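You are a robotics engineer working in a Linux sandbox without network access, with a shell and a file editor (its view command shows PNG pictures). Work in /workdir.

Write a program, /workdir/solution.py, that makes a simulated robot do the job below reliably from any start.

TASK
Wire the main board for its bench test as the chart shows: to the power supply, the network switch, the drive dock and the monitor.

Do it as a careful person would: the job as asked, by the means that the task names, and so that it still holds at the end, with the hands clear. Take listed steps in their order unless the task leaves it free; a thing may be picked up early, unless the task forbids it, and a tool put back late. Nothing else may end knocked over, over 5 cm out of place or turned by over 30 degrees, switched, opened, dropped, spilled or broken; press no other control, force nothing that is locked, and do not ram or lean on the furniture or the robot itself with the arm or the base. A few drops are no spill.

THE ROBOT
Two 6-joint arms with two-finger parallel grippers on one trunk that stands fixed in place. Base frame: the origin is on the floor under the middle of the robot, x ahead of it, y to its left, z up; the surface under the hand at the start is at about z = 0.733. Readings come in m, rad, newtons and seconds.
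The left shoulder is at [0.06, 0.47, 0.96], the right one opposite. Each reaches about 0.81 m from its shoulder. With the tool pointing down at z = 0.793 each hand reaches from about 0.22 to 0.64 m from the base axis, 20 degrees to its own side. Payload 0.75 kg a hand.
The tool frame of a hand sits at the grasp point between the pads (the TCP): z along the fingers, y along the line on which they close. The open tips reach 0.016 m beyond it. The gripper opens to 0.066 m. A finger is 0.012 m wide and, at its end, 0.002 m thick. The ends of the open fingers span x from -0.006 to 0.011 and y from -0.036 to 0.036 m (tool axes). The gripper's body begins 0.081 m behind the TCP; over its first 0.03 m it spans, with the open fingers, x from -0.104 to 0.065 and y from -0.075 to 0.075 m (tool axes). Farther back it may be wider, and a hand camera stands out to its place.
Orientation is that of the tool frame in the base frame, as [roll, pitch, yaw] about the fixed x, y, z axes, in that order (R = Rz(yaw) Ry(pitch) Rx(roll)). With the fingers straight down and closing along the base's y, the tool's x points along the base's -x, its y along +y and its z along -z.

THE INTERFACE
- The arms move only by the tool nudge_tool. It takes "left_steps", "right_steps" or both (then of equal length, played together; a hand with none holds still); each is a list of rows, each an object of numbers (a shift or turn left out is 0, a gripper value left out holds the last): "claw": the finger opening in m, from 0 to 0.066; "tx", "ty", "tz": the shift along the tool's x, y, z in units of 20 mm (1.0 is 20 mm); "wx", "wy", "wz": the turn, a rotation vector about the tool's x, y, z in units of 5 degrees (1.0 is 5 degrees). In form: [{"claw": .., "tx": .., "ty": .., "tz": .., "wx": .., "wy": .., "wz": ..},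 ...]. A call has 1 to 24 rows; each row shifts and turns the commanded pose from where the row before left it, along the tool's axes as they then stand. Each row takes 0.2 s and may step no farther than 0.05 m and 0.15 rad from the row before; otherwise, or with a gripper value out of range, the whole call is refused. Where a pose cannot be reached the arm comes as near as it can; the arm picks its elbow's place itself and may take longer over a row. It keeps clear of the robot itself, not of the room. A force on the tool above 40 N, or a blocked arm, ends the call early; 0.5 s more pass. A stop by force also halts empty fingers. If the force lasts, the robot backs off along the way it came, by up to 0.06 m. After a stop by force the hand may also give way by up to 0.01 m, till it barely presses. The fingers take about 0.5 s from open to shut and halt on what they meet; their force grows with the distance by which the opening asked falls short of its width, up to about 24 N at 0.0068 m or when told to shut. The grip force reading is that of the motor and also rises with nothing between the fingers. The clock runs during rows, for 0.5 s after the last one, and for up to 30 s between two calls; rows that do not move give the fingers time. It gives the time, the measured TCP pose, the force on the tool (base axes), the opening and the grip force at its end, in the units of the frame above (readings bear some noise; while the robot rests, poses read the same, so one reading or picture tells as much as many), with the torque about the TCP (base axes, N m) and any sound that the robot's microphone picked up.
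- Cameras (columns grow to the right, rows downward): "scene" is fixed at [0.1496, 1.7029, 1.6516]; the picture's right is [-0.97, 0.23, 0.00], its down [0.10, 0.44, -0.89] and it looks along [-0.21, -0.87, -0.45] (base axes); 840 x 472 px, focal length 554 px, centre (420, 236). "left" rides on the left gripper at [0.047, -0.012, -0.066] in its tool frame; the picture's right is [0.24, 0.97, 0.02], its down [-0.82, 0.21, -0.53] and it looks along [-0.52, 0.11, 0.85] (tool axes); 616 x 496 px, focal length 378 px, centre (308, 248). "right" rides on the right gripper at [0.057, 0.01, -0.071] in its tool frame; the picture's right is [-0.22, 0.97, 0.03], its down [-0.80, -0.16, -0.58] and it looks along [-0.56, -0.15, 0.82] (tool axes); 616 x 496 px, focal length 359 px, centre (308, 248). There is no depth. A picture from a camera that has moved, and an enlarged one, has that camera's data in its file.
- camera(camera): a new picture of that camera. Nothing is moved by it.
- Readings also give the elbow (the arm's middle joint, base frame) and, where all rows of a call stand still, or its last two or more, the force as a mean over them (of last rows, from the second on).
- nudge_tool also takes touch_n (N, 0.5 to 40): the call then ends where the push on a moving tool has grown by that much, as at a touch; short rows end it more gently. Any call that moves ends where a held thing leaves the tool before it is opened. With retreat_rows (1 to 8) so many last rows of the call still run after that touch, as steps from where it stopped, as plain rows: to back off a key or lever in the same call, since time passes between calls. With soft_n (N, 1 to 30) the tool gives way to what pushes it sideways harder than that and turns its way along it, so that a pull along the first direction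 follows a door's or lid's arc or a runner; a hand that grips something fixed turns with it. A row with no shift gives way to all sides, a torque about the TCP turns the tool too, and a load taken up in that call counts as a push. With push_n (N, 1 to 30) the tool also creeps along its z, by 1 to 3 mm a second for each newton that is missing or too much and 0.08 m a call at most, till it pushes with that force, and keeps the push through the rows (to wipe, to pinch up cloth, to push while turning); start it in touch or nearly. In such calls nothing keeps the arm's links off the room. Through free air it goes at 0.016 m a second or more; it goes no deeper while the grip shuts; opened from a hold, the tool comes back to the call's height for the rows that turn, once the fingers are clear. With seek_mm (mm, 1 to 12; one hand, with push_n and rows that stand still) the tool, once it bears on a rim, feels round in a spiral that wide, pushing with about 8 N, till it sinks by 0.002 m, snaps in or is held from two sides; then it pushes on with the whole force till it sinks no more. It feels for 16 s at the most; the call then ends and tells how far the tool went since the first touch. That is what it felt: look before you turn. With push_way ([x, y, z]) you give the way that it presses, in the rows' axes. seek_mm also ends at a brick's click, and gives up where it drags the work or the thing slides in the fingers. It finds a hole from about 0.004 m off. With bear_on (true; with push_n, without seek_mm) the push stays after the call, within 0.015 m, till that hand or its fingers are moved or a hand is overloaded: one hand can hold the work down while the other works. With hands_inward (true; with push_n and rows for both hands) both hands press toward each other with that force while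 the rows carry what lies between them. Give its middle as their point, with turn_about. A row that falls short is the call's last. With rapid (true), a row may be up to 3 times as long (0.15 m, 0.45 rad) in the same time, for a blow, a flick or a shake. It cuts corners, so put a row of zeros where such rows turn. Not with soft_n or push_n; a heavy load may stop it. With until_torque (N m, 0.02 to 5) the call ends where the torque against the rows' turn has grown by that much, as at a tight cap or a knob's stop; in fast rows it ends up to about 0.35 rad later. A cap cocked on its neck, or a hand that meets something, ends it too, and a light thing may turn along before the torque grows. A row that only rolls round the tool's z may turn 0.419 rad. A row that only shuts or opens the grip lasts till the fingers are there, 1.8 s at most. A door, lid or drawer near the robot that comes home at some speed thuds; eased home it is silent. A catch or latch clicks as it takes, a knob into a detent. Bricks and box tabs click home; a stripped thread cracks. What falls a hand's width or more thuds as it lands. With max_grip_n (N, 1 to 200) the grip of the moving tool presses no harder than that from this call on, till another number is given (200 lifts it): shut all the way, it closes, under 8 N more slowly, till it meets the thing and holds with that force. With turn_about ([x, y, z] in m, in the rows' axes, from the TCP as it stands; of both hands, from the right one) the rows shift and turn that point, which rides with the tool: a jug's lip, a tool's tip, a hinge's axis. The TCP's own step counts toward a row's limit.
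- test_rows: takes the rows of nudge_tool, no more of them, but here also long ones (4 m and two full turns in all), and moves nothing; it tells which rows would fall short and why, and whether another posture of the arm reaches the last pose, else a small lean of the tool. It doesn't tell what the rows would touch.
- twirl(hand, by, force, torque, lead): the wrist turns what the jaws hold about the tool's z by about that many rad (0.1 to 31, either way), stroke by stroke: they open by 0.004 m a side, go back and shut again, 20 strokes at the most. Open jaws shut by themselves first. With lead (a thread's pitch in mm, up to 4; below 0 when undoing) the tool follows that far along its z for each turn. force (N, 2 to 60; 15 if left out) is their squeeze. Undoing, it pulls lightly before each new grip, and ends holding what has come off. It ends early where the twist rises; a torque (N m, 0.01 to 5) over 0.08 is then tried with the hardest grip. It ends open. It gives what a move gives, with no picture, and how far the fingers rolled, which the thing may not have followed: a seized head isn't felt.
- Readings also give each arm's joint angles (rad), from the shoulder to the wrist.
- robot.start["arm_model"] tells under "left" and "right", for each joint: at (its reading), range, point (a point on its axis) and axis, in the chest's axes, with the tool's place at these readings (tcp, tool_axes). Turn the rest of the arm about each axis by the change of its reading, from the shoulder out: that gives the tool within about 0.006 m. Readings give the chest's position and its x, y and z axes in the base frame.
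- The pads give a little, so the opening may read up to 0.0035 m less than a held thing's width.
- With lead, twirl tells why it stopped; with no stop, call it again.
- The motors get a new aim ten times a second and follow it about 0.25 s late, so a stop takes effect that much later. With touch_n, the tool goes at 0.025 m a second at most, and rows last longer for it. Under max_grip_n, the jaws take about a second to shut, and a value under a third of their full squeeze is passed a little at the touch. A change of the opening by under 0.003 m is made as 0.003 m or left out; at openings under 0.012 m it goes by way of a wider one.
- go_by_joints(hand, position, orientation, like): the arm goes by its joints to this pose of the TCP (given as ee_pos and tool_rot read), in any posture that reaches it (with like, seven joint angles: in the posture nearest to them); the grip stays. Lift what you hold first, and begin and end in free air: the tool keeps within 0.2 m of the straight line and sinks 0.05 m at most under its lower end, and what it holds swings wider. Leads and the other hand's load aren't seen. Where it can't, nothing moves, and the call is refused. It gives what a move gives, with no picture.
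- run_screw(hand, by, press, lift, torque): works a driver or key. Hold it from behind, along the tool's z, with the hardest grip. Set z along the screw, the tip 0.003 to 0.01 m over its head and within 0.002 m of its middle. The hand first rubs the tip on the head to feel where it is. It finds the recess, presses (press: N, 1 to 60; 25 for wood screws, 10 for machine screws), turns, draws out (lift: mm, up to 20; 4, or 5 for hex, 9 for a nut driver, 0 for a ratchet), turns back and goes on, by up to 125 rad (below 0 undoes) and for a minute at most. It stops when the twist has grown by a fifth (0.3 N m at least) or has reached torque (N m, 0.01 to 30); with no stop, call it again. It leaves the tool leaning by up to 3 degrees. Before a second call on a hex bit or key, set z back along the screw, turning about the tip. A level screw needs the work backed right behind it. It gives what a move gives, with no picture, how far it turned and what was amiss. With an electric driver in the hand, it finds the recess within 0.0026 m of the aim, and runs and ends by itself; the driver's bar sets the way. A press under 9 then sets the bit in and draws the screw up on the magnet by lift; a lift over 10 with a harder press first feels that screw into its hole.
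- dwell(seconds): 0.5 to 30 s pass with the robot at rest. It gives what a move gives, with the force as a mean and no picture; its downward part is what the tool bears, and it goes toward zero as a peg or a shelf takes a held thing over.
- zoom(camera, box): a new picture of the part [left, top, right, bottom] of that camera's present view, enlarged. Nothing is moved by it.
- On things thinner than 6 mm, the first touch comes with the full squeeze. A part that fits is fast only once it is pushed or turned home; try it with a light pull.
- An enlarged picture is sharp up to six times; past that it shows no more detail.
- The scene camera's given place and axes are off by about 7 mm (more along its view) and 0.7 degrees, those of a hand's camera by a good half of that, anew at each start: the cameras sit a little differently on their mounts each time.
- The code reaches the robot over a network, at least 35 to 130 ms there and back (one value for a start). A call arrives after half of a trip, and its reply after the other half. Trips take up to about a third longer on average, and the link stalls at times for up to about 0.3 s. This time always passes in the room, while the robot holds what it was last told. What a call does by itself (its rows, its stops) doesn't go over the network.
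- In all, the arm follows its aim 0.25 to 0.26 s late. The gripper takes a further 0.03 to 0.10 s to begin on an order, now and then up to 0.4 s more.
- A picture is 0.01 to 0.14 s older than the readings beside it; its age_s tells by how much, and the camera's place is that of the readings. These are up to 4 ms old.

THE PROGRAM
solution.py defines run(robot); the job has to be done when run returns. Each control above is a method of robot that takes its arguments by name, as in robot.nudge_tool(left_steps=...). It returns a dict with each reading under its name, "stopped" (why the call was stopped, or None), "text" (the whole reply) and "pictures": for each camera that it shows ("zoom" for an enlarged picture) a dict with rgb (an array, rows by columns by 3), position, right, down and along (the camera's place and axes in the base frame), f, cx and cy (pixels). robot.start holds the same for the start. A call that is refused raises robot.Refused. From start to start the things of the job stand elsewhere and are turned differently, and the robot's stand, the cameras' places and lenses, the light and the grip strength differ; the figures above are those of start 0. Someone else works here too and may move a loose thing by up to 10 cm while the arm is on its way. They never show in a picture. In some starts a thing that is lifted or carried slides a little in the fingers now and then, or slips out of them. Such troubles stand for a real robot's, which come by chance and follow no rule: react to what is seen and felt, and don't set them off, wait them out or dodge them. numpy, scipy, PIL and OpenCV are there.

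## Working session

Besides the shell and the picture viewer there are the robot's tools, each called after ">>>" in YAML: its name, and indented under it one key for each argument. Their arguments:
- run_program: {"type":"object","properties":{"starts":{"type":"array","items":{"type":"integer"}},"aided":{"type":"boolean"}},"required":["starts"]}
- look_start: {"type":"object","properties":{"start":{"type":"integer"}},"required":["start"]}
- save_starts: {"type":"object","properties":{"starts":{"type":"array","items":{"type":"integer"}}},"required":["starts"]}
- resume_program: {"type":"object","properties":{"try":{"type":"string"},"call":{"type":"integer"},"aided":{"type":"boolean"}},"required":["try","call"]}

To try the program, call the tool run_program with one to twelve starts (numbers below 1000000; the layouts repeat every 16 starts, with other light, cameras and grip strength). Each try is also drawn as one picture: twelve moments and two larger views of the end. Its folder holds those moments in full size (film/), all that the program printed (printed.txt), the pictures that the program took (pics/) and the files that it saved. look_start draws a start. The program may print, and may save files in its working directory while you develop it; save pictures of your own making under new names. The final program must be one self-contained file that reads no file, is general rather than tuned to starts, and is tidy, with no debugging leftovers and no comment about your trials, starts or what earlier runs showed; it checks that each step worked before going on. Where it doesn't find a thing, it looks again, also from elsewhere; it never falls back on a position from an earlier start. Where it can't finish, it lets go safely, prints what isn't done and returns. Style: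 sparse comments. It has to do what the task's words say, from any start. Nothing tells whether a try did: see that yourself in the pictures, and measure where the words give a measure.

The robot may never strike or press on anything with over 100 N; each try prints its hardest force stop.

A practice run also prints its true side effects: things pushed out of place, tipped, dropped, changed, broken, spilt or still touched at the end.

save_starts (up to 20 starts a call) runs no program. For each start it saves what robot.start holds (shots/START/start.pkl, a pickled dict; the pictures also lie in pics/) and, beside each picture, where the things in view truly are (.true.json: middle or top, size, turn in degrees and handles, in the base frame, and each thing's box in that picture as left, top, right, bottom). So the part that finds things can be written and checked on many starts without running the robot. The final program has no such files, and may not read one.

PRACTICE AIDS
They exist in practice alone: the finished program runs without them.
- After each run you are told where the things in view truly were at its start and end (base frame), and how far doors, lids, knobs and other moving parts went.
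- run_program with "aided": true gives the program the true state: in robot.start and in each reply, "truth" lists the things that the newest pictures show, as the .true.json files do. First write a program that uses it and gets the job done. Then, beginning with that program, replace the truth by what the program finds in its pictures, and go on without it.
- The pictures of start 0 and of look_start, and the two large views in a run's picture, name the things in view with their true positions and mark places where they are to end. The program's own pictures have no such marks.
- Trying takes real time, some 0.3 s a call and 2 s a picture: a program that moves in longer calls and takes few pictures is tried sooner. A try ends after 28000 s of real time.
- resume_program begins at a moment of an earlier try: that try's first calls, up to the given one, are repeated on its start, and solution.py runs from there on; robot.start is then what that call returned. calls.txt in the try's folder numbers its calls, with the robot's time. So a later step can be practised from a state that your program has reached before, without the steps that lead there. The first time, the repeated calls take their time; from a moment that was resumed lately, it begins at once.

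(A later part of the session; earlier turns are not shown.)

```bash
cd /workdir && cat src/50_job.py | sed -n 1,520p
```

```text
# ---------------------------------------------------------------- the job

UP = np.array([0.0, 0.0, 1.0])
End = namedtuple("End", "name colour")
Grasp = namedtuple("Grasp", "cost arm grip opening squared")
Hold = namedtuple("Hold", "arm pose panel force")
ENDS = [End(name, colour) for colour in ("yellow", "blue", "red", "white") for name in ("board", CHART[colour].device)]
# The outer leads have to cross the inner ones to reach the board; they go on top.
CROSSES = {End("board", "red"): "yellow", End("board", "white"): "blue"}
SLIDING = (2, 0.7, 0.05, 0.1, 0.05, 0.5)  # slack of a plug that can only have moved lengthwise
MOUTH = 3.2 * MM  # a tip that is in no deeper than this is not yet guided by its socket


class Setback(Exception):
    """A step did not work; the plug is tried afresh."""


def far_end(end):
    return End(CHART[end.colour].device if end.name == "board" else "board", end.colour)


def raised(T, height):
    return shift(z=height) @ T


def levelled(T):
    return upright(T[:3, 3], heading_of(T))


def apart(A, B):
    return norm(middle_of(A) - middle_of(B))


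def spin(angle):
    return frame(turn([angle, 0, 0]))


def unspun(held):
    """A held plug's frame, turned about its axis so that y lies along the line on which the fingers close."""
    return held @ spin(np.arctan2(held[1, 2], held[1, 1]))


class Job(Bench):
    def __init__(self, robot):
        super().__init__(robot)
        self.refused = robot.Refused
        self.loose = {}  # where the plug for each socket was last seen lying
        self.ajar = {}  # pose, against its socket, of a plug that sticks there but is not home
        self.snapped = set()  # plugs that were heard to snap in
        self.homes, self.trails = {}, {}  # where each device stood at first, and the way that it slid
        self.tries, self.fumbles, self.shifted = Counter(), Counter(), Counter()
        self.carrier = self.held = self.pressing = None
        self.unseen = 0.0  # how far the device being pushed has gone since it was last seen
        self.chance = np.random.default_rng(0)

    # ------------------------------------------------------------ moving about

    def gap_to_other(self, arm, T, opening, its_pose=None):
        other = arm.other
        its_pose = other.pose if its_pose is None else its_pose
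        if norm(its_pose[:3, 3] - T[:3, 3]) > 0.5:
            return 0.2
        mine = ((arm.body(T, opening), 0), (arm.forearm(T), 0.04))
        its = ((other.body(its_pose, other.width), 0), (other.forearm(its_pose), 0.04))
        return min(cKDTree(a).query(b)[0].min() - ra - rb for a, ra in mine for b, rb in its)

    def gap(self, arm, T, opening, without=None, laden=False):
        body = arm.body(T, opening)
        if laden:
            body = np.vstack([body, around(T @ self.held, (12, -40), (-8, 8), (-6,))])
        return min(self.clearance(body, without).min(), self.clearance(arm.forearm(T), without).min() - 0.035)

    def path(self, arm, poses, step):
        postures = [arm.kin.joints(T) for T in [arm.pose, *poses]]
        return [arm.kin.forward(q) for a, b in itertools.pairwise(postures) for q in arm.kin.route(a, b, step)]

    def travel(self, arm, goal, step=0.025):
        """Goes to the goal, by a higher or nearer way if the straight one passes something too closely."""
        def lifted(T, height, back):
            return shift(-back, 0, max(0, self.table + height - T[2, 3])) @ T

        best = (-1, None)
        for height, back in ((0, 0), (0.1, 0.02), (0.14, 0.04), (0.1, 0.08), (0.19, 0.04), (0.19, 0.1), (0.26, 0.08)):
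            way = [lifted(arm.pose, height, back), lifted(goal, height, back), goal] if height else [goal]
            gaps = [min(self.gap(arm, T, arm.width, laden=arm is self.carrier), self.gap_to_other(arm, T, arm.width))
                    for T in [arm.pose, *self.path(arm, way, 0.03)]]
            best = max(best, (min(gaps), way), key=lambda item: item[0])
            if min(gaps) > min(0.018, gaps[0] - 0.002, gaps[-1] - 0.002):
                break
        if height:  #D
            note("travel", arm.hand, height, back, best[0] / MM)  #D
        if arm is self.carrier:
            self.tow(arm, best[1])
        elif not arm.move(*best[1], step=step):
            raise Setback("the arm was stopped on its way")

    def tow(self, arm, poses, stretch=0.022):
        """Moves a held plug in short stretches; the soft arm falls behind at once if a lead is caught."""
        for T in self.path(arm, poses, stretch):
            start = arm.pose
            if not arm.move(T, step=0.012, free=False):
                raise Setback("the arm was stopped on its way")
            if norm((T - arm.pose)[:2, 3]) > 0.003:  #D
                note("  tow", (T - arm.pose)[:3, 3] / MM, (T - start)[:3, 3] / MM)  #D
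            if norm((T - arm.pose)[:2, 3]) > 0.006:
                arm.move(start, free=False)
                raise Setback("a lead is caught")

    def rest(self, arm):
        goal = viewpoint(arm, *REST)
        if norm(arm.pose[:3, 3] - goal[:3, 3]) > 0.04:
            self.travel(arm, goal, 0.035)
            arm.command_known = False
        if not arm.command_known:
            with suppress(arm.robot.Refused):
                arm.jump(goal)

    # ------------------------------------------------------------ looking

    def overlook(self, arm, point, heading, pitch, distance):
        """Takes a picture with the point in the part of the view that the fingers leave free."""
        R = tool_turn(heading, pitch)
        ray = arm.mount[:3, :3] @ [0, -0.25, 0.97]
        T = frame(R, point - R @ (arm.mount[:3, 3] + distance * ray))
        opening = arm.width if arm is self.carrier else OPEN
        for _ in range(40):
            far = arm.kin.stretch(T) > 0.85
            if not (far and arm.strain(T) > 4) and self.gap(arm, T, opening) > 0.02:
                break
            T = shift(-0.007, 0.007 * SIDE[arm.hand] * far, 0.005) @ T
        self.rest(arm.other)
        self.travel(arm, T)
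        if arm.width < opening - 0.004:
            arm.claw(opening)
        return arm.look()

    def nearer_arm(self, point):
        return self.arms[int(point[1] < 0)]

    def loose_ends(self, colour):
        ends = [end for end in ENDS if end.colour == colour and end not in self.plugged and end not in self.ajar]
        return sorted(ends, key=lambda end: self.socket(*end)[1, 3])

    def allot(self, colour, plugs):
        """Gives each loose plug of a lead its socket, so that the lead does not cross itself."""
        ends = self.loose_ends(colour)
        plugs = plugs[:len(ends)]
        if len(plugs) < len(ends):
            return False
        left = np.cross(UP, sum(T[:3, 0] for T in plugs) + (0.3, 0, 0))
        self.loose.update(zip(ends, sorted(plugs, key=lambda T: apply(T, (-0.06, 0, 0)) @ left)))
        return True

    def find_plug(self, end):
        known = self.loose.get(end)
        near = apply(self.socket(*end), (-0.12, 0, -0.04)) if known is None else middle_of(known)
        spots = [apply(self.socket(*e), (-back, side, -0.04)) for e in ENDS if e.name != "board" or e in CROSSES
                 for back, side in ((0.06, 0), (0.18, 0.06), (0.18, -0.06))]
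        spots.sort(key=lambda spot: norm(spot - near))
        spots, visited, views, doubtful = [near, near, *spots], [], [], []
        for k in range(16):
            hints = [p for p in map(middle_of, doubtful)
                     if norm(p - near) < 0.15 and all(norm(p - spot) > 0.02 for spot in visited)]
            spot = hints[0] if hints else spots.pop(0)
            visited.append(spot)
            arm = self.nearer_arm(spot)
            heading = -SIDE[arm.hand] * (10, 40, -15)[(k + self.tries[end] - 1) % 3] * DEG
            views.append(self.overlook(arm, spot, heading, 0, 0.24))
            plugs, doubtful = self.loose_plugs(views, end.colour)
            if self.allot(end.colour, plugs):
                return self.loose[end]
            if any(k > 5 or (known is not None and apart(T, known) < 0.012) for T in plugs):
                break
        if not plugs:
            raise Setback("its plug was not found")
        self.loose[end] = min(plugs, key=lambda T: norm(middle_of(T) - near))
        return self.loose[end]

    def find_panel(self, arm, name):
        """Looks for a device that is not where it was."""
        last = self.panels[name]
        for side, swing, pitch, distance in ((0, 0, 25, 0.3), (0, 0, 42, 0.21), (0.09, 0, 25, 0.3),
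                                             (-0.09, 0, 25, 0.3), (0, -0.7, 25, 0.24), (0, 0, 25, 0.38)):
            heading = np.clip(heading_of(last) + SIDE[arm.hand] * swing, -0.7, 0.7)
            view = self.overlook(arm, apply(last, (0, side, 0)), heading, pitch * DEG, distance)
            fit = search_panel(view, name, self.table, heading_of(last) + np.array([0, 15, -15, 30, -30]) * DEG, 0.3)
            if fit:
                self.panels[name] = self.standing(self.in_room(view, fit[0]))
                note("found again", name, mmdeg(offset(last, self.panels[name])))  #D
                return
        raise Setback(f"the {name} was not found")

    def measure_panel(self, view, name):
        """Fits a panel that is about where it was. Returns the number of its marks that were seen."""
        guess, slack = self.in_view(view, self.standing(self.panels[name])), (20, 20, 2, 0.4, 0.4, 5)
        fit = fit_panel(view, name, guess, 12, slack) or fit_panel(view, name, guess, 26, slack)
        if not fit:
            return 0
        note("  panel", len(fit[1]), mmdeg(offset(self.standing(self.panels[name]), self.in_room(view, fit[0]))))  #D
        self.panels[name] = self.in_room(view, fit[0])
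        return len(fit[1])

    def follow_panel(self, view, name, along=np.zeros(2), turning=1, least=2):
        """Updates a panel, mostly hidden by the hand, that stayed or else went along with the hand."""
        def fit_at(share, reach, marks):
            guess = self.in_view(view, shift(*share * along) @ levelled(self.panels[name]))
            return fit_panel(view, name, guess, reach, (3, 3, 0.3, 0.3, 0.3, turning), marks)

        fits = [fit_at(share, 4, least) for share in range(1 + (norm(along) > 0.0015))]
        fit = max(filter(None, fits), key=lambda fit: len(fit[1]), default=None) or fit_at(0.5, 10, least + 2)
        if fit:
            self.panels[name] = self.in_room(view, fit[0])
        self.marks = len(fit[1]) if fit else 0  #D
        return bool(fit)

    def see_held(self, view, colour, slack, rear_only=False):
        """The plug's pose in the hand, or None if it is not seen there."""
        arm = view.arm
        if arm.width < 0.6 * CHART[colour].body[1] * MM:
            raise Setback("the plug slipped out of the fingers")
        guess = unspun(self.held) if colour == "red" else self.held
        fit = functools.partial(fit_plug, view, colour, self.in_view(view, arm.pose @ guess), slack, self.scale,
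                                rear_only=rear_only, gripped=True)
        T, quality = fit()
        if quality < 0.7:
            T, quality = best_of([(T, quality), fit(stricter=0.5)])
        self.quality = quality  #D
        return inv(arm.pose) @ self.in_room(view, T) @ inv(guess) @ self.held if quality > 0.4 else None

    def measure_held(self, view, colour):
        held = self.see_held(view, colour, (4, 1, 4, 0.7, 8, 0.7))
        note("  in hand", self.quality, held is None or mmdeg(offset(self.held, held)))  #D
        if held is not None:
            self.held = held
        return held is not None

    def marks_in_sight(self, arm, end, plug, grip):
        """Corners of a panel's marks that the fingers and the plugs leave in sight, with the held plug at this pose."""
        marks = panel_image(end.name, 0.5)[2]
        corners = [(0, y + a * w, z + b * h) for y, z, w, h in marks for a in (-1.2, 0, 1.2) for b in (-0.8, 0.8)]
        points = apply(self.panels[end.name], np.array(corners) * MM * self.scale)
        camera, opening = plug @ grip @ arm.mount, (CHART[end.colour].body[1] * self.scale - 1) * MM
        hidden = behind_fingers(arm.mount, opening, apply(inv(camera), points))
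        hidden |= ~arm.lens.inside(arm.lens.project(inv(camera), points))
        rays = points + np.linspace(0, 0.9, 30)[:, None, None] * (camera[:3, 3] - points)
        for T in [plug] + [self.socket(*other) for other in self.plugged]:
            x, y, z = abs(np.moveaxis(apply(inv(T @ shift(-0.015)), rays), -1, 0)) / MM
            hidden |= ((x < 16) & (y < 10) & (z < 7) | (x < 70) & (y < 5) & (z < 6)).any(axis=0)
        return points.reshape(-1, 6, 3)[~hidden.reshape(-1, 6).any(axis=1)]

    def close_up(self, arm, end):
        plug, socket = arm.pose @ self.held, self.socket(*end)
        marks = self.marks_in_sight(arm, end, plug, inv(self.held))
        marks = sorted(marks, key=lambda mark: norm(mark[2] - socket[:3, 3]))
        return arm.look(np.vstack([around(plug, (-42, 0), (-12, 12), (0,)), around(socket, (0,), (-55, 55), (-38, 25)),
                                   *marks[:9]]), 10)

    # ------------------------------------------------------------ choosing

    def in_the_way(self, end, plug):
        """How much a lying plug would be shut in by this end's plug and lead, once they are plugged in."""
        x, y, _ = apply(inv(self.socket(*end)), middle_of(plug)) / MM
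        return ramp(abs(y) - np.interp(-x, (70, 95, 140, 170), (52, 32, 28, -10)), 10, -10)

    def tautness(self, end, plug, in_the_end=False):
        """How taut, up to 1, the lead is with this end's plug at that pose and the other one plugged in."""
        span = norm(apply(plug, (-0.04, 0, 0)) - apply(self.socket(*far_end(end)), (-0.04, 0, 0))) / MM
        return ramp(span, LEAD_LENGTH - 55, LEAD_LENGTH + 15) * (in_the_end or far_end(end) in self.plugged)

    def next_end(self, limit):
        def trouble(end):
            others = [T for other, T in self.loose.items() if other != end]
            low, high = sorted((self.socket(*end)[1, 3], self.loose.get(end, self.socket(*end))[1, 3]))
            # A far socket that faces away from the other one needs all the lead's slack, so it comes first.
            faces_away = far_end(end) in todo and offset(self.socket(*far_end(end)), self.socket(*end))[0] > 0.13
            return (3 * sum(self.in_the_way(end, T) for T in others) + sum(low < T[1, 3] < high for T in others)
                    + 30 * any(other.colour == CROSSES.get(end) for other in todo) + 8 * faces_away
                    + 2 * (self.tries[end] // 3))

        todo = [end for end in ENDS if end not in self.plugged and self.tries[end] < limit]
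        return min(todo, key=trouble, default=None)

    def grip_on(self, colour, pitch, skew=0.0):
        """The tool's pose in the frame of a plug that it holds by the sides."""
        R = tool_turn(skew, pitch)
        height = 1.5 + 5 * np.sin(abs(pitch)) - CHART[colour].body[2] * self.scale / 2
        back = (17 + 4 * ramp(pitch, 18 * DEG, 8 * DEG)) * self.scale
        return frame(R, np.array([-back, 0, height]) * MM - R @ FINGERTIP)

    def grasps(self, colour, plug):
        width = CHART[colour].body[1] * MM * self.scale
        options = []
        pitches = range(-10, 41 if colour == "red" else 46, 5)
        for arm, pitch, skew in itertools.product(self.arms, pitches, (0, 15, -15, 30, -30)):
            grip = self.grip_on(colour, pitch * DEG, skew * DEG)
            T, opening = plug @ grip, width + 0.011 + 0.0003 * abs(skew)
            cost = arm.strain(T) + abs(skew) / 8 + ((pitch - 20) / 15) ** 2
            if cost < np.inf and arm.strain(raised(T, 0.06)) < np.inf and (T @ arm.mount)[2, 3] > self.table + 0.028:
                gap = min(self.gap(arm, raised(T, height), opening) for height in (0, 0.02, 0.04))
                if gap > 0.001:
                    cost += 3 * ramp(gap, 0.01, 0)
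                    options.append(Grasp(cost, arm, grip, opening, self.grip_on(colour, pitch * DEG)))
        return sorted(options, key=lambda grasp: grasp.cost)[:30]

    def plugging_cost(self, arm, end, grip):
        socket, opening = self.socket(*end), CHART[end.colour].body[1] * MM + 0.006
        cost = arm.strain(socket @ shift(0.008) @ grip) + 0.5 * arm.strain(socket @ shift(-0.045) @ grip)
        if cost == np.inf or (gap := self.gap(arm, socket @ grip, opening)) < 0.001:
            return np.inf
        last = self.at_rail(end.name) @ inv(self.panels[end.name]) @ socket @ grip
        if_it_slides = min(arm.strain(last), 8) + 8 * ramp(self.gap(arm, last, opening, end.name), 0.008, 0)
        held_down = end.name == "board" and SIDE[arm.hand] * CHART[end.colour].board_y > -50
        blind = ramp(len(self.marks_in_sight(arm, end, socket, grip)), 6, 2)
        return cost + 3 * ramp(gap, 0.008, 0) + 4 * blind + if_it_slides * (0.2 if held_down else 0.8)

    def best_spin(self, arm, end, grip):
        """The round plug goes in any way round, so the hand may lean to its own side. Returns cost and angle."""
        angles = -SIDE[arm.hand] * np.arange(0, 46 if end.colour == "red" else 1, 15) * DEG
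        costs = [self.plugging_cost(arm, end, spin(angle) @ grip) + 5 * abs(angle) for angle in angles]
        return min(costs), angles[np.argmin(costs)]

    def lying(self, colour, point, heading):
        return upright((*point[:2], self.table + CHART[colour].body[2] / 2 * MM * self.scale), heading)

    def crowding(self, end, place, sockets):
        nearest = min((apart(place, T) for other, T in self.loose.items() if other != end), default=1)
        room = self.clearance(around(place, (10, -15), (0,), (12,))).min()
        return (5 * ramp(nearest, 0.06, 0.03) + 10 * ramp(room, 0.025, 0.005)
                + 6 * sum(self.in_the_way(other, place) for other in sockets if other != end))

    def plans_to_plug(self, end, plug):
        """Grasps that serve for plugging in, and those with a place from which the plug is taken anew."""
        grasps = self.grasps(end.colour, plug)
        plans = [(g.cost + self.best_spin(g.arm, end, g.squared)[0], g, None) for g in grasps]
        if end not in self.ajar and all(plan[0] > 7 for plan in plans):
            socket = self.socket(*end)
            finals = [(arm, self.grip_on(end.colour, p * DEG)) for arm in self.arms for p in range(5, 50, 5)]
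            finals = [(self.best_spin(arm, end, grip)[0], arm, grip) for arm, grip in finals]
            for back, side, swing in itertools.product((0.07, 0.1, 0.13), (0, 0.03, -0.03), (0, 0.3, -0.3)):
                place = self.lying(end.colour, apply(socket, (-back, side, 0)), heading_of(socket) + swing)
                then = min(cost + arm.strain(place @ grip) for cost, arm, grip in finals) + abs(swing)
                then += 5 * apart(place, plug) + self.crowding(end, place, self.plugged) + 5 * (1 + self.shifted[end])
                plans += [(g.cost + g.arm.strain(place @ g.squared) + then, g, place) for g in grasps[:6]]
        return plans

    def plans_to_clear(self, end, plug):
        """Grasps with a place where the plug is out of the way of the other leads."""
        grasps, plans = self.grasps(end.colour, plug)[:6], []
        outward = self.socket(CHART[end.colour].device if end in CROSSES else end.name, end.colour)[1, 3]
        for back, side in itertools.product((0, 0.025, 0.05, 0.075), np.arange(-0.12, 0.121, 0.012)):
            place = self.lying(end.colour, plug[:2, 3] + (-back, side), heading_of(plug) / 2)
            cost = self.crowding(end, place, set(ENDS) - set(CROSSES) | self.plugged)
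            cost += 25 * apart(place, plug) + 20 * abs(place[1, 3] - outward)
            plans += [(g.cost + g.arm.strain(place @ g.squared) + cost, g, place) for g in grasps]
        return plans

    def choose(self, end, plans):
        """The cheapest plan; after failures, others get their turn."""
        spread = 2 * max(0, self.tries[end] - 2)
        cost, grasp, place = min(plans, key=lambda plan: plan[0] + spread * self.chance.random(),
                                 default=(np.inf, None, None))
        if cost == np.inf:
            raise Setback("the plug lies where it cannot be taken")
        note("plan", grasp.arm.hand, "cost", cost, "pitch", np.arccos(-grasp.grip[2, 2]) / DEG,  #D
             "open", grasp.opening / MM, "place " + xyh(place) if place is not None else "")  #D
        return grasp, place

    # ------------------------------------------------------------ taking and laying down

    def refit_lying(self, arm, colour, plug):
        """The pose of a lying plug from close by, without its roll, which the closing fingers undo."""
        view, s = arm.look(around(plug, (-52, 22), (-22, 22), (0,))), self.scale
        slack = (5, 5, 5, 0.1 if colour == "red" else 6, 5, 8)
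        mask = colour_masks(view, self.mat_colour(view))[colour]
        fits = [fit_plug(view, colour, self.in_view(view, plug), slack, s, 4, mask=mask)]
        if fits[0][1] < 0.85:
            fits.append(fit_tilted(view, scaled(view.pose, 1 / s), self.table / s, colour, mask, scaled(plug, 1 / s), s))
            fits.append(fit_plug(view, colour, fits[1][0], slack, s, mask=mask))
        T, quality = best_of(fits)
        if (other := turned_round(view, mask, T)) is not None:
            T, quality = fit_plug(view, colour, other, slack, s, mask=mask)
        found = self.in_room(view, T)
        note("  lying", quality, mmdeg(offset(plug, found)))  #D
        if quality < 0.45:
            raise Setback("the plug is no longer where it was seen")
        middle, flat = middle_of(found), found[2, 2] > np.cos(4 * DEG)
        above = middle[2] - self.lying(colour, middle, 0)[2, 3] if flat else foot_of(colour, found, s) - self.table
        if above < 0.003 * flat:
            ray = middle - view.pose[:3, 3]
            middle = middle - ray * (above - np.clip(above / 2, -0.0005, 0.0005)) / ray[2]
        pitch = 0 if flat else -np.arcsin(found[2, 0])
        return upright(middle, heading_of(found)) @ frame(turn([0, pitch, 0])) @ shift(15 * MM)

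    def hover(self, grasp, plug):
        self.rest(grasp.arm.other)
        grasp.arm.claw(grasp.opening)
        self.travel(grasp.arm, raised(plug @ grasp.grip, 0.07))
        grasp.arm.move(raised(plug @ grasp.grip, 0.04))

    def close_on(self, grasp, colour, plug):
        arm = grasp.arm
        arm.settle(plug @ grasp.grip, 1.2 * MM, 3)
        note("  down", mmdeg(offset(plug, arm.pose @ inv(grasp.grip))))  #D
        if arm.pose[2, 3] - (plug @ grasp.grip)[2, 3] > 0.0045:
            raise Setback("the fingers did not get down beside the plug")
        arm.claw(0)
        across = apply(inv(arm.pose), middle_of(plug)) * (1, 0, 1)
        axis = (arm.pose[:3, :3].T @ plug[:3, 0]) * (1, 0, 1)
        axis /= norm(axis)
        self.carrier = arm
        self.held = frame(np.c_[axis, (0, 1, 0), np.cross(axis, (0, 1, 0))], across) @ shift(15 * MM)
        note("  width", arm.width / MM - CHART[colour].body[1] * self.scale)  #D
        if not -2.3 < arm.width / MM - CHART[colour].body[1] * self.scale < 0.5:
            raise Setback("the fingers did not close on the plug's sides")

    def draw_out(self, end, plug):
        """Draws a plug that is hard to get at into the open, by its lead."""
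        view = self.overlook(self.nearer_arm(plug[:3, 3]), apply(plug, (-0.04, 0, 0)),
                             np.clip(heading_of(plug), -0.7, 0.7), 0, 0.24)
        plugs = [T for T in sum(self.loose_plugs([view], end.colour), []) if apart(T, plug) < 0.05]
        plug, options = plugs[0] if plugs else plug, []
        spots = trace_lead(view, colour_masks(view, self.mat_colour(view)), end.colour, plug, self.table + 3 * MM)
        for (spot, crowded), arm, pitch in itertools.product(spots, self.arms, (-10, 5, 20)):
            R, back = tool_turn(heading_of(spot), pitch * DEG), (spot - plug)[:2, 3]
            T = frame(R, spot[:3, 3] - 2.5 * MM * UP - R @ FINGERTIP)
            goal = shift(*back * 0.06 / norm(back), 0.008) @ T
            gap = min(self.gap(arm, pose, 0.026) for pose in (T, raised(T, 0.03), goal))
            cost = arm.strain(T) + arm.strain(goal) + 60 * crowded + 25 * abs(norm(back) - 0.08)
            if gap > 0.004 and cost < np.inf:
                options.append((cost + self.chance.random(), Grasp(cost, arm, np.eye(4), 0.026, None), T, goal))
        if not options:
            raise Setback("its lead cannot be taken")
        _, grasp, T, goal = min(options, key=lambda option: option[0])
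        arm = grasp.arm
        note("draw out", arm.hand, grasp.cost, xyh(plug), T[:3, 3] / MM, goal[:3, 3] / MM)  #D
        self.hover(grasp, T)
        arm.settle(T, 1.2 * MM, 2)
        arm.claw(0.002)
        note("  cord", arm.width / MM, (arm.pose - T)[:3, 3] / MM)  #D
        if arm.width < 0.003:  # the lead is off the table, higher up between the fingers
            arm.claw(0)
        try:
            self.loose[end] = shift(*(goal - T)[:2, 3]) @ plug
            self.tow(arm, [raised(T, 0.008), goal], 0.01)
        finally:
            self.let_go(arm)

    def pick(self, end, planner):
        """Finds and lifts the plug. Returns the arm and, unless it can be plugged in like this, a place for it."""
        plug = self.find_plug(end)
        self.fumbles[end] += 1
        best = min((grasp.cost for grasp in self.grasps(end.colour, plug)), default=np.inf)
        if best == np.inf or self.fumbles[end] % 3 == int(best > 9):
            self.draw_out(end, plug)
            plug = self.find_plug(end)
        for limit in (10, 10, 25):
            grasp, place = self.choose(end, planner(end, plug))
            self.hover(grasp, plug)
            before, plug = plug, self.refit_lying(grasp.arm, end.colour, plug)
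            if apart(before, plug) < 0.012 and norm(offset(before, plug)[3:]) < limit * DEG:
                break
        else:
            raise Setback("the plug does not lie as it seemed to")
        arm = grasp.arm
        for _ in range(3):
            arm.settle(raised(plug @ grasp.grip, 0.017), 1.5 * MM)
            before, plug = plug, self.refit_lying(arm, end.colour, plug)
            if before[:3, 0] @ plug[:3, 0] < 0.5:
                raise Setback("the plug does not lie as it seemed to")
            if apart(before, plug) < 0.003:
                break
        self.close_on(grasp, end.colour, plug)
        arm.move(raised(arm.pose, 0.03), step=0.01)
        self.measure_held(arm.look(around(arm.pose @ self.held, (-45, 10), (-15, 15), (0,))), end.colour)
        self.fumbles[end] = 0
        return arm, place

    def carry(self, arm, goal):
        """Brings the held plug over a pose, above the leads that are already plugged in."""
        height = self.table + 0.078
        plug = arm.pose @ self.held
        if plug[2, 3] < height - 0.01:
            self.travel(arm, raised(plug, height - plug[2, 3]) @ shift(-0.015) @ inv(self.held))
        self.travel(arm, raised(goal, max(0, height - goal[2, 3])) @ inv(self.held))

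    def lay_down(self, arm, place):
        arm.move(raised(place, 0.012) @ inv(self.held), step=0.012, free=False)
        arm.settle(place @ inv(self.held), 1.5 * MM, 2)
        self.let_go(arm, 0.028 if self.gap(arm, arm.pose, arm.width + 0.028) > 0.002 else 0.011)

    def let_go(self, arm, play=0.011):
        arm.claw(min(OPEN, arm.width + play))
        self.carrier = None
        clear = raised(arm.pose @ shift(z=-0.012), 0.015)
        arm.move(clear, raised(clear @ shift(z=-0.02), max(0.02, self.table + 0.07 - clear[2, 3])), step=0.01)

    # ------------------------------------------------------------ holding a device

    def plan_hold(self, arm, end, busy):
        """A pose in which this arm presses the device down while the other one works at the poses busy."""
        name, sockets = end.name, sockets_of(end.name)
        if name == "board":
            spots = [(17, y, 54.5) for colour, y in sockets.items() if colour != end.colour]
            spots += [(48, y, 31) for y in (-108, -56, 0, 56, 108)]
        else:
            spots = [(x, y, PANELS[name].size[2]) for x in (20, 38) for y in (-30, 0, 30)]
        options = []
        for (x, y, z), swing, pitch, roll in itertools.product(spots, (0, 20, -20, -40), (25, 40, 50, 60),
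                                                               range(-135, 136, 45)):
            point = apply(self.panels[name], np.array([x, y, z - SOCKET_Z]) * MM * self.scale)
            out = point - arm.kin.shoulder
            R = tool_turn(np.arctan2(out[1], out[0]) + SIDE[arm.hand] * swing * DEG, pitch * DEG)
            R = R @ turn([0, 0, roll * DEG])
            T = frame(R, point - R @ FINGERTIP + abs(5 * MM * R[2, 0]) * UP)
            cost = arm.strain(raised(T, -0.015)) + arm.strain(raised(T, 0.04)) / 2
            options.append((cost + abs(y - sockets[end.colour]) / 40 + pitch / 40 + abs(roll) / 150 + (z < 40), T))
        for cost, T in sorted(options, key=lambda item: item[0]):
            if cost > 12:
```

```bash
cd /workdir && cat src/50_job.py | sed -n 520,930p
```

```text
            if cost > 12:
                break
            body = arm.body(T, 0)
            body = body[np.linalg.norm(body - apply(T, FINGERTIP), axis=1) > 0.03]
            if self.clearance(body).min() > 0.004 and all(
                    self.gap_to_other(arm, raised(T, height), 0, pose) > 0.02 for pose in busy for height in (0, 0.03)):
                note("hold", cost, apply(inv(self.panels[name]) @ T, FINGERTIP) / MM, arm.posture(T))  #D
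                return T
        return None

    def hold(self, arm, name, T):
        arm.claw(0)
        self.travel(arm, raised(T, 0.03) @ shift(z=-0.06), 0.03)
        self.pressing = Hold(arm, T, levelled(self.panels[name]), 0.0)
        arm.move(raised(T, 0.03))
        arm.settle(raised(T, 0.008), 2 * MM, 2)
        force = 0.0
        for _ in range(14):
            height = arm.pose[2, 3] - T[2, 3] - 0.004
            more = arm.bear(raised(T, height), -force * UP, -UP)
            if more is None or height < -0.016 or force + more > 20:
                break
            force = max(0, force + more)
        note("  pressing", force, more, mmdeg(offset(T, arm.pose)), arm.force)  #D
        self.pressing = self.pressing._replace(pose=raised(T, height), force=force)

    def keep_holding(self, name):
        """Takes the holding hand along if the device has slid. False if it cannot stay on its spot."""
        arm, T, before, force = self.pressing
        panel, tip = levelled(self.panels[name]), apply(T, FINGERTIP)
        drift = (apply(panel @ inv(before), tip) - tip)[:2]
        if norm(drift) > 0.002:
            T = shift(*drift) @ T
            self.pressing = Hold(arm, T, panel, force)
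            if arm.bear(T, -force * UP, -UP) is None:
                return False
            note("  brace", (arm.pose - T)[:3, 3] / MM, arm.force)  #D
        return norm((arm.pose - T)[:2, 3]) < 0.01

    def end_hold(self):
        if self.pressing:
            (arm, T, *_), self.pressing = self.pressing, None
            arm.move(raised(T, 0.03), raised(T, 0.03) @ shift(z=-0.06), step=0.012)
            with suppress(Setback):
                self.rest(arm)

    # ------------------------------------------------------------ plugging in

    def lookouts(self, arm, end):
        """Poses for the held plug, in front of its socket, from which much of the panel is seen; the best first."""
        socket, options, chosen = levelled(self.socket(*end)), [], []
        for back, side, up in itertools.product((40, 55, 70), range(-45, 46, 15), (20, 34, 48, 60)):
            plug = socket @ shift(-back * MM, side * MM, up * MM)
            y = apply(inv(socket), self.marks_in_sight(arm, end, plug, inv(self.held)))[:, 2, 1] / MM
            worth = min(len(y), 16) + min(y.max(initial=0), 45) / 10 + min(-y.min(initial=0), 45) / 10
            cost = arm.strain(plug @ inv(self.held)) + 30 * self.tautness(end, plug)
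            options.append((cost + abs(side) / 20 + abs(up - 34) / 15 - worth, plug))
        for _, plug in sorted(options, key=lambda item: item[0]):
            if all(apart(plug, other) > 0.025 for other in chosen):
                chosen.append(plug)
        return chosen[:3]

    def approach(self, arm, end):
        """Brings the plug in front of its socket and measures where the device stands now."""
        for goal in self.lookouts(arm, end):
            if apart(goal, arm.pose @ self.held) > 0.06:
                self.carry(arm, goal)
            if apart(goal, arm.pose @ self.held) > 0.008:
                self.tow(arm, [goal @ inv(self.held)])
            note("  lookout", mmdeg(self.seat(arm, end))[:3], len(self.marks_in_sight(arm, end, arm.pose @ self.held, inv(self.held))))  #D
            view = arm.look()
            self.measure_held(view, end.colour)
            if self.measure_panel(view, end.name):
                socket = levelled(self.socket(*end))
                back = 0.045 - 0.02 * self.tautness(end, socket @ shift(-0.045))
                self.tow(arm, [socket @ shift(-back, 0, 0.02) @ inv(self.held)])
                return
        raise Setback(f"the {end.name} is no longer where it was")

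    def seat(self, arm, end):
        """Where the held plug stands against its place at home in the socket."""
        return offset(levelled(self.socket(*end)), arm.pose @ self.held)

    def tip_of(self, end):
        return CHART[end.colour].tip * MM * self.scale

    def line_up(self, arm, end, gaps):
        tip = self.tip_of(end)
        for k in range(14):
            gap = gaps.pop(0) if gaps else 0.004 - 0.0012 * (k % 2)
            start = arm.pose
            if not arm.move(levelled(self.socket(*end)) @ shift(-tip - gap) @ inv(self.held), step=0.007):
                break
            view = self.close_up(arm, end)
            if not self.follow_panel(view, end.name, (arm.pose - start)[:2, 3] * (gap < 0.02 and not k)):
                self.measure_panel(view, end.name)
            if gap > 0.01:
                if not self.measure_held(view, end.colour) and not gaps:
                    raise Setback("the plug is not seen in the fingers")
            else:
                now = self.see_held(view, end.colour, SLIDING, True)
                if now is None or apart(now, self.held) > 0.002:
                    note("  moved in hand", self.quality, now is None or mmdeg(offset(self.held, now)))  #D
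                    gaps = [0.011]
            miss = offset(levelled(self.socket(*end)), arm.pose @ self.held @ shift(tip))
            note("  line", self.quality, self.marks, mmdeg(miss))  #D
            lined_up = miss[0] > -0.006 and abs(miss[1:3]).max() < 1.2 * MM and norm(miss[3:]) < 2 * DEG
            if (lined_up and not gaps) or miss[0] > 1.5 * MM:
                return
        raise Setback("the plug could not be lined up")

    def lean(self, arm, end, aim, force, way, **manner):
        """One step with the plug at its socket. Returns the force that was lacking and the plug's new depth."""
        start, depth = arm.pose @ self.held, self.seat(arm, end)[0]
        more = arm.bear(aim @ shift(depth) @ inv(self.held), force, way, **manner)
        view = self.close_up(arm, end)
        along = (arm.pose @ self.held - start)[:2, 3]
        if self.follow_panel(view, end.name, along, 3):
            self.unseen = 0.0
        else:
            self.unseen += norm(along)
            if depth > (0 if self.pressing else -0.005):
                self.panels[end.name] = shift(*along) @ self.panels[end.name]
        if self.unseen > 0.04:
            raise Setback(f"the {end.name} is out of sight")
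        now = self.see_held(view, end.colour, SLIDING, True)
        slip = 0 if now is None else offset(self.held, now)[0]
        note("  %s %.0f" % ("f" if way @ aim[:3, 0] > 0.99 else "pull", force @ way + (more or 0)),  #D
             (aim[:3, :3].T @ arm.force).round().astype(int), self.quality, self.marks,  #D
             mmdeg(self.seat(arm, end))[[0, 1, 2, 4, 5]],  #D
             "dev", mmdeg(offset(self.homes[end.name], self.panels[end.name]))[[0, 1, 5]],  #D
             "slip", slip / MM, "side", force @ aim[:3, 1])  #D
        return more, self.seat(arm, end)[0] + slip * (norm(force) > 14)

    def centring(self, arm, end, force, across):
        """Builds up the force across the socket that moves a plug stuck in its mouth to the middle."""
        miss, most = self.seat(arm, end)[1:3], np.array([min(4, 1 + 0.4 * force), 3])
        return np.clip(0.85 * across - 0.3 * most * np.sign(miss) * ramp(abs(miss), 0.1 * MM, 0.8 * MM), -most, most)

    def enter(self, arm, end):
        """Feels the tip into the socket with a light push. False if it stays on the rim."""
        tip, first = self.tip_of(end), levelled(self.socket(*end))
        force, across, self.unseen = 0.0, np.zeros(2), 0.0
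        for _ in range(11):
            socket = levelled(self.socket(*end))
            x, y, z = self.seat(arm, end)[:3] + (tip, 0, 0)
            if abs(y) > 3 * MM or abs(z) > 3.5 * MM:
                return False
            if x > 2.2 * MM or apart(first, socket) > 0.005:
                break
            if x > -0.8 * MM:
                force, across = force + 0.8, self.centring(arm, end, force, across)
            onward = 1.5 * MM * (ramp(abs(y), 0.8 * MM, 0.3 * MM) if force > 1 else 1)
            aim, push = socket @ shift(max(onward / 2, 0.6 * MM - x)), socket[:3, :3] @ (force, *across)
            if self.lean(arm, end, aim, push, socket[:3, 0], onward=onward)[0] is None:
                break
        x, y = self.seat(arm, end)[:2]
        return x + tip > 1.2 * MM and abs(y) < 1.2 * MM

    def steering(self, name, force):
        """How hard, up to 1, a sliding device's socket has to go left for its back to meet the rail squarely."""
        back, free = offset(self.mat, self.panels[name] @ shift(0.125)), ramp(force, 13, 9)
        outside = np.sign(back[1]) * ramp(abs(back[1]) - self.mat_half, -0.055, -0.025)
        askew = back[5] / DEG + 20 * free * outside
        return np.sign(askew) * ramp(abs(askew) - 5 * free, 3, 10)

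    def push_home(self, arm, end):
        """Pushes until the plug snaps in, following the device if it slides. False if it jams in the mouth."""
        tip, first = self.tip_of(end), levelled(self.socket(*end))
        force, across, step, stuck, snapped, sliding = 2.0, np.zeros(2), 0.0015, 0, False, False
        for _ in range(170):
            if self.pressing and not self.keep_holding(end.name):
                note("  ! hold lost")  #D
                arm.relax()
                self.end_hold()
                force = 6.0
            socket, start = levelled(self.socket(*end)), arm.pose @ self.held
            self.trails[end.name].append(levelled(self.panels[end.name]))
            sliding |= apart(first, socket) > 0.004 and not self.pressing and end.name != "board"
            steer = self.steering(end.name, force) if sliding and not snapped else 0
            aim = socket @ upright((step * (1 - 0.9 * abs(steer)), 0.004 * steer, 0), -0.033 * steer)
            push = socket[:3, :3] @ (force, across[0] + (0.8 + 0.15 * force) * steer, across[1])
            wiggles = [3 * UP, -3 * UP] if stuck > 0.5 and force > 7 and not snapped else []
            more, depth = self.lean(arm, end, aim, push, socket[:3, 0], wiggles=wiggles)
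            if snapped:
                return True
            if snapped := "snap" in arm.reply["text"] + arm.other.reply["text"]:
                self.snapped.add(end)
            if depth > -0.8 * MM and force > 24:
                return True
            if more is None or force + more > 38 or self.gap(arm, arm.pose, arm.width, end.name) < -0.004:
                break
            if depth + tip < MOUTH + MM and abs(self.seat(arm, end)[1]) > 2.5 * MM or depth + tip < MOUTH and force > 20:
                return False
            progress = apart(start, arm.pose @ self.held)
            stuck = ramp(progress, 1.2 * MM, 0.4 * MM)
            force = max(1.5, force + 0.8 * more + 1.6 * stuck)
            across = self.centring(arm, end, force, across) if stuck > 0.5 and depth + tip < MOUTH + MM else across / 2
            step = min(1.5 * progress + 0.5 * MM, 5 * MM)
        if not snapped and depth < -1.1 * MM:
            raise Setback("the plug did not go home")
        return True

    def astray(self, name, panel):
        """How far a device is from where it stood; 1 is out of place."""
        d = offset(self.homes[name] @ shift(0.065), panel @ shift(0.065))
        return max(norm(d[:2]) / 0.05, abs(d[5]) / (30 * DEG))

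    def worst_reach(self, end):
        """The cost of the hardest socket still free on this end's device, should it slide a little farther."""
        grips = [(arm, shift(0.008), pitch * DEG) for arm in self.arms for pitch in (20, 30, 40)]
        return max((min(self.best_spin(arm, other, T @ self.grip_on(other.colour, pitch))[0] for arm, T, pitch in grips)
                    for other in set(ENDS) - self.plugged - {end} if other.name == end.name), default=0)

    def draw_back(self, arm, end):
        """Brings a device that has slid too far back along its trail, by a light pull. False if the plug came loose."""
        name, trail, force, stuck = end.name, self.trails[end.name], 0.0, 0
        to_socket, seated = inv(self.panels[name]) @ self.socket(*end), self.seat(arm, end)[0]
        for _ in range(110 * (self.astray(name, self.panels[name]) > 0.8 or self.worst_reach(end) > 6)):
            panel = levelled(self.panels[name])
            while len(trail) > 1 and (norm(offset(panel @ to_socket, trail[-1] @ to_socket)[:2]) < 0.015
                                      or self.astray(name, trail[-1]) > self.astray(name, panel)):
                trail.pop()
            d = offset(panel @ to_socket, trail[-1] @ to_socket) * (1, 1, 0, 0, 0, 1)
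            if norm(d[:3]) < 0.005 or (self.astray(name, panel) < 0.6 and self.worst_reach(end) < 3):
                break
            if self.astray(name, panel) < 0.9 and self.tautness(end, panel @ to_socket, True) > 0.3:
                break
            way = panel[:3, :3] @ d[:3] / norm(d[:3])
            step = np.clip(d * 0.004 / norm(d[:3]), -0.035, 0.035)
            more, depth = self.lean(arm, end, moved(panel @ to_socket, step), force * way, way)
            if "pop" in arm.reply["text"] or depth < min(-3 * MM, seated - 2.5 * MM):
                self.snapped.discard(end)
                return False
            stuck += force == 12 and apart(panel @ to_socket, self.socket(*end)) < 0.7 * MM
            if more is None or stuck > 2:
                break
            force = np.clip(force + 0.8 * more, 0, 12)
        return True

    def plug_in(self, arm, end):
        ajar = self.ajar.pop(end, None)
        started = ajar is not None and norm(turn_of(ajar)) < 6 * DEG
        if ajar is None:
            self.held = self.held @ spin(-self.best_spin(arm, end, inv(self.held))[1])
            note("  spin", np.arctan2(self.held[1, 2], self.held[1, 1]) / DEG)  #D
            self.approach(arm, end)
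        busy = [self.socket(*end) @ shift(x) @ inv(self.held) for x in (-0.035, 0.008)] + [arm.pose]
        if any(arm.room(q) < 0 or abs(q[5]) > 3.05 for q in map(arm.posture, busy[:2])):
            raise Setback("the socket is out of reach with the plug held like this")
        hold = self.plan_hold(arm.other, end, busy)
        if hold is not None:
            self.hold(arm.other, end.name, hold)
        for k in range(5):
            if k or not started:
                self.line_up(arm, end, [0.011] if k else [0.025, 0.011])
                started = self.enter(arm, end)
            if started and self.push_home(arm, end):
                break
            arm.relax()
        else:
            raise Setback("the plug met the rim of its socket")
        arm.relax()
        self.end_hold()
        if not self.draw_back(arm, end) and not self.push_home(arm, end):
            raise Setback("the plug came out again")
        self.plugged.add(end)
        self.loose.pop(end, None)
        arm.relax()
        self.let_go(arm)

    # ------------------------------------------------------------ the order of work

    def put_away(self, end):
        """After a setback: leaves the held plug in its socket or lays it down, and clears both hands."""
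        if arm := self.carrier:
            arm.relax()
            self.end_hold()
            plug, seat = arm.pose @ self.held, self.seat(arm, end)
            if seat[0] + self.tip_of(end) > MOUTH and norm(seat[1:3]) < 8 * MM:
                self.ajar[end] = shift(seat[0])
                self.let_go(arm)
            elif arm.width > 0.004 and plug[2, 3] > self.table + 0.02:
                if self.clearance(plug[:3, 3]) < 0.025:
                    arm.move(plug @ shift(-0.03) @ inv(self.held), step=0.005, free=False)
                    plug = arm.pose @ self.held
                self.held = unspun(self.held)
                places = [self.lying(end.colour, apply(plug, (-back, side, 0)), heading_of(plug))
                          for back in (0, 0.03, 0.06) for side in (0, 0.025, -0.025, 0.05, -0.05)]
                before = self.loose.get(end, plug)
                plug = min(places, key=lambda T: self.crowding(end, T, self.plugged) + 40 * apart(T, plug)
                           + 30 * apart(T, before) + min(arm.strain(T @ inv(self.held)), 20))
                arm.move(raised(plug, 0.06) @ inv(self.held), step=0.012, free=False)
                self.lay_down(arm, plug)
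            else:
                self.let_go(arm)
            self.loose[end] = self.lying(end.colour, plug[:3, 3], heading_of(plug))
        self.end_hold()
        for arm in self.arms:
            if arm.pose[2, 3] < self.table + 0.07:
                arm.move(raised(arm.pose, self.table + 0.09 - arm.pose[2, 3]), step=0.012)

    def attempt(self, end):
        blockers = [other for other, T in self.loose.items() if other != end and other not in self.ajar
                    and self.shifted[other] < 3 and self.in_the_way(end, T) > 0.4]
        clearing = bool(blockers) and end not in self.ajar
        end = blockers[0] if clearing else end
        (self.shifted if clearing else self.tries)[end] += 1
        note("=====", "clear" if clearing else "", *end)  #D
        try:
            for arm in self.arms:
                self.rest(arm)
            if self.tries[end] > 1 and not clearing and self.inspect(end):
                return
            if end in self.ajar:
                plug = levelled(self.socket(*end)) @ self.ajar[end]
                grasp, place = self.choose(end, self.plans_to_plug(end, plug))
                self.hover(grasp, plug)
                self.measure_panel(grasp.arm.look(), end.name)
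                self.close_on(grasp, end.colour, levelled(self.socket(*end)) @ self.ajar[end])
                arm = grasp.arm
                self.measure_held(self.close_up(arm, end), end.colour)
            else:
                arm, place = self.pick(end, self.plans_to_clear if clearing else self.plans_to_plug)
            if place is None:
                self.plug_in(arm, end)
            else:
                self.carry(arm, place)
                self.lay_down(arm, place)
                self.loose[end] = place
                self.shifted[end] += not clearing
        except (Setback, self.refused):
            note("SETBACK", traceback.format_exc().splitlines()[-1].split(": ", 1)[-1])  #D
            self.put_away(end)

    def inspect(self, end):
        """Looks where the device stands and what is in its socket. True if the plug is home."""
        arm = self.nearer_arm(self.socket(*end)[:3, 3])
        for k, swing in enumerate(np.array([0, -22, 0, 22]) * SIDE[arm.hand] * DEG):
            if k == 2:
                self.find_panel(arm, end.name)
            socket = self.socket(*end)
            view = self.overlook(arm, apply(socket, (-0.01, 0, 0)), heading_of(socket) + swing, 12 * DEG, 0.2)
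            if self.measure_panel(view, end.name) or k >= 2 and self.follow_panel(view, end.name):
                break
        else:
            raise Setback(f"the {end.name} was not seen")
        mat = self.mat_colour(view)
        view = arm.look(around(self.socket(*end), (-50, 0), (-40, 40), (12, -18)))
        self.follow_panel(view, end.name, least=5)
        socket = levelled(self.socket(*end))
        home = self.in_view(view, socket)

        def best_fit(guesses, slack, rear_only):
            T, quality = best_of(fit_plug(view, end.colour, guess, slack, rear_only=rear_only) for guess in guesses)
            note("inspect", *end, quality, mmdeg(offset(socket, self.in_room(view, T))))  #D
            return inv(socket) @ self.in_room(view, T) if quality > 0.45 else None

        self.plugged.discard(end)
        self.ajar.pop(end, None)
        straight = best_fit([home @ shift(x) for x in (0, -0.005, -0.01)], (3, 1, 0.05, 0.1, 0.05, 2), True)
        leeway = 2.8 if end in self.snapped else min(0.5 + 0.4 * self.tries[end], 1.8)
        if straight is not None and straight[0, 3] > -leeway * MM:
            self.plugged.add(end)
            self.loose.pop(end, None)
            return True
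        poses = [home @ frame(turn([0, -droop * DEG, swing * DEG])) @ shift(-x * MM) for x, droop, swing
                 in itertools.product(range(2, CHART[end.colour].tip, 2), range(0, 26, 5), range(-20, 21, 4))]
        drooping = best_cover(view, end.colour, colour_masks(view, mat)[end.colour], poses, 0)[1]
        for T in (straight, best_fit([drooping], (2, 1, 0.5, 2, 3, 3), False)):
            if T is not None:
                self.ajar[end] = T
        return False

    def work(self):
        if not self.survey():
            raise Setback("not found: " + ", ".join(sorted(set(PANELS) - set(self.panels))))
        self.find_mat()
        self.homes = dict(self.panels)
        self.trails = {name: [T @ shift(-0.025), T] for name, T in self.panels.items()}
        for colour in CHART:
            self.allot(colour, self.loose_plugs(self.views, colour)[0])
        for limit in (5, 7, 9):
            while end := self.next_end(limit):
                self.attempt(end)
            for end in sorted(self.plugged | set(self.ajar), key=lambda end: self.socket(*end)[1, 3]):
                try:
                    self.inspect(end)
                except Setback as setback:
                    print(f"Not checked: the {end.colour} plug at the {end.name}, because {setback}.")
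            if len(self.plugged) == len(ENDS):
                break


def run(robot):
    job = Job(robot)
    try:
        job.work()
    except (Setback, robot.Refused) as trouble:
        print("Stopped:", trouble)
    for arm in job.arms:
        with suppress(Setback, robot.Refused):
            job.rest(arm)
    for end in ENDS:
        if end not in job.plugged:
            print(f"Not done: the {end.colour} lead is not plugged into the {end.name}.")
    note("PLUGGED", len(job.plugged), dict(job.tries).values())  #D
```

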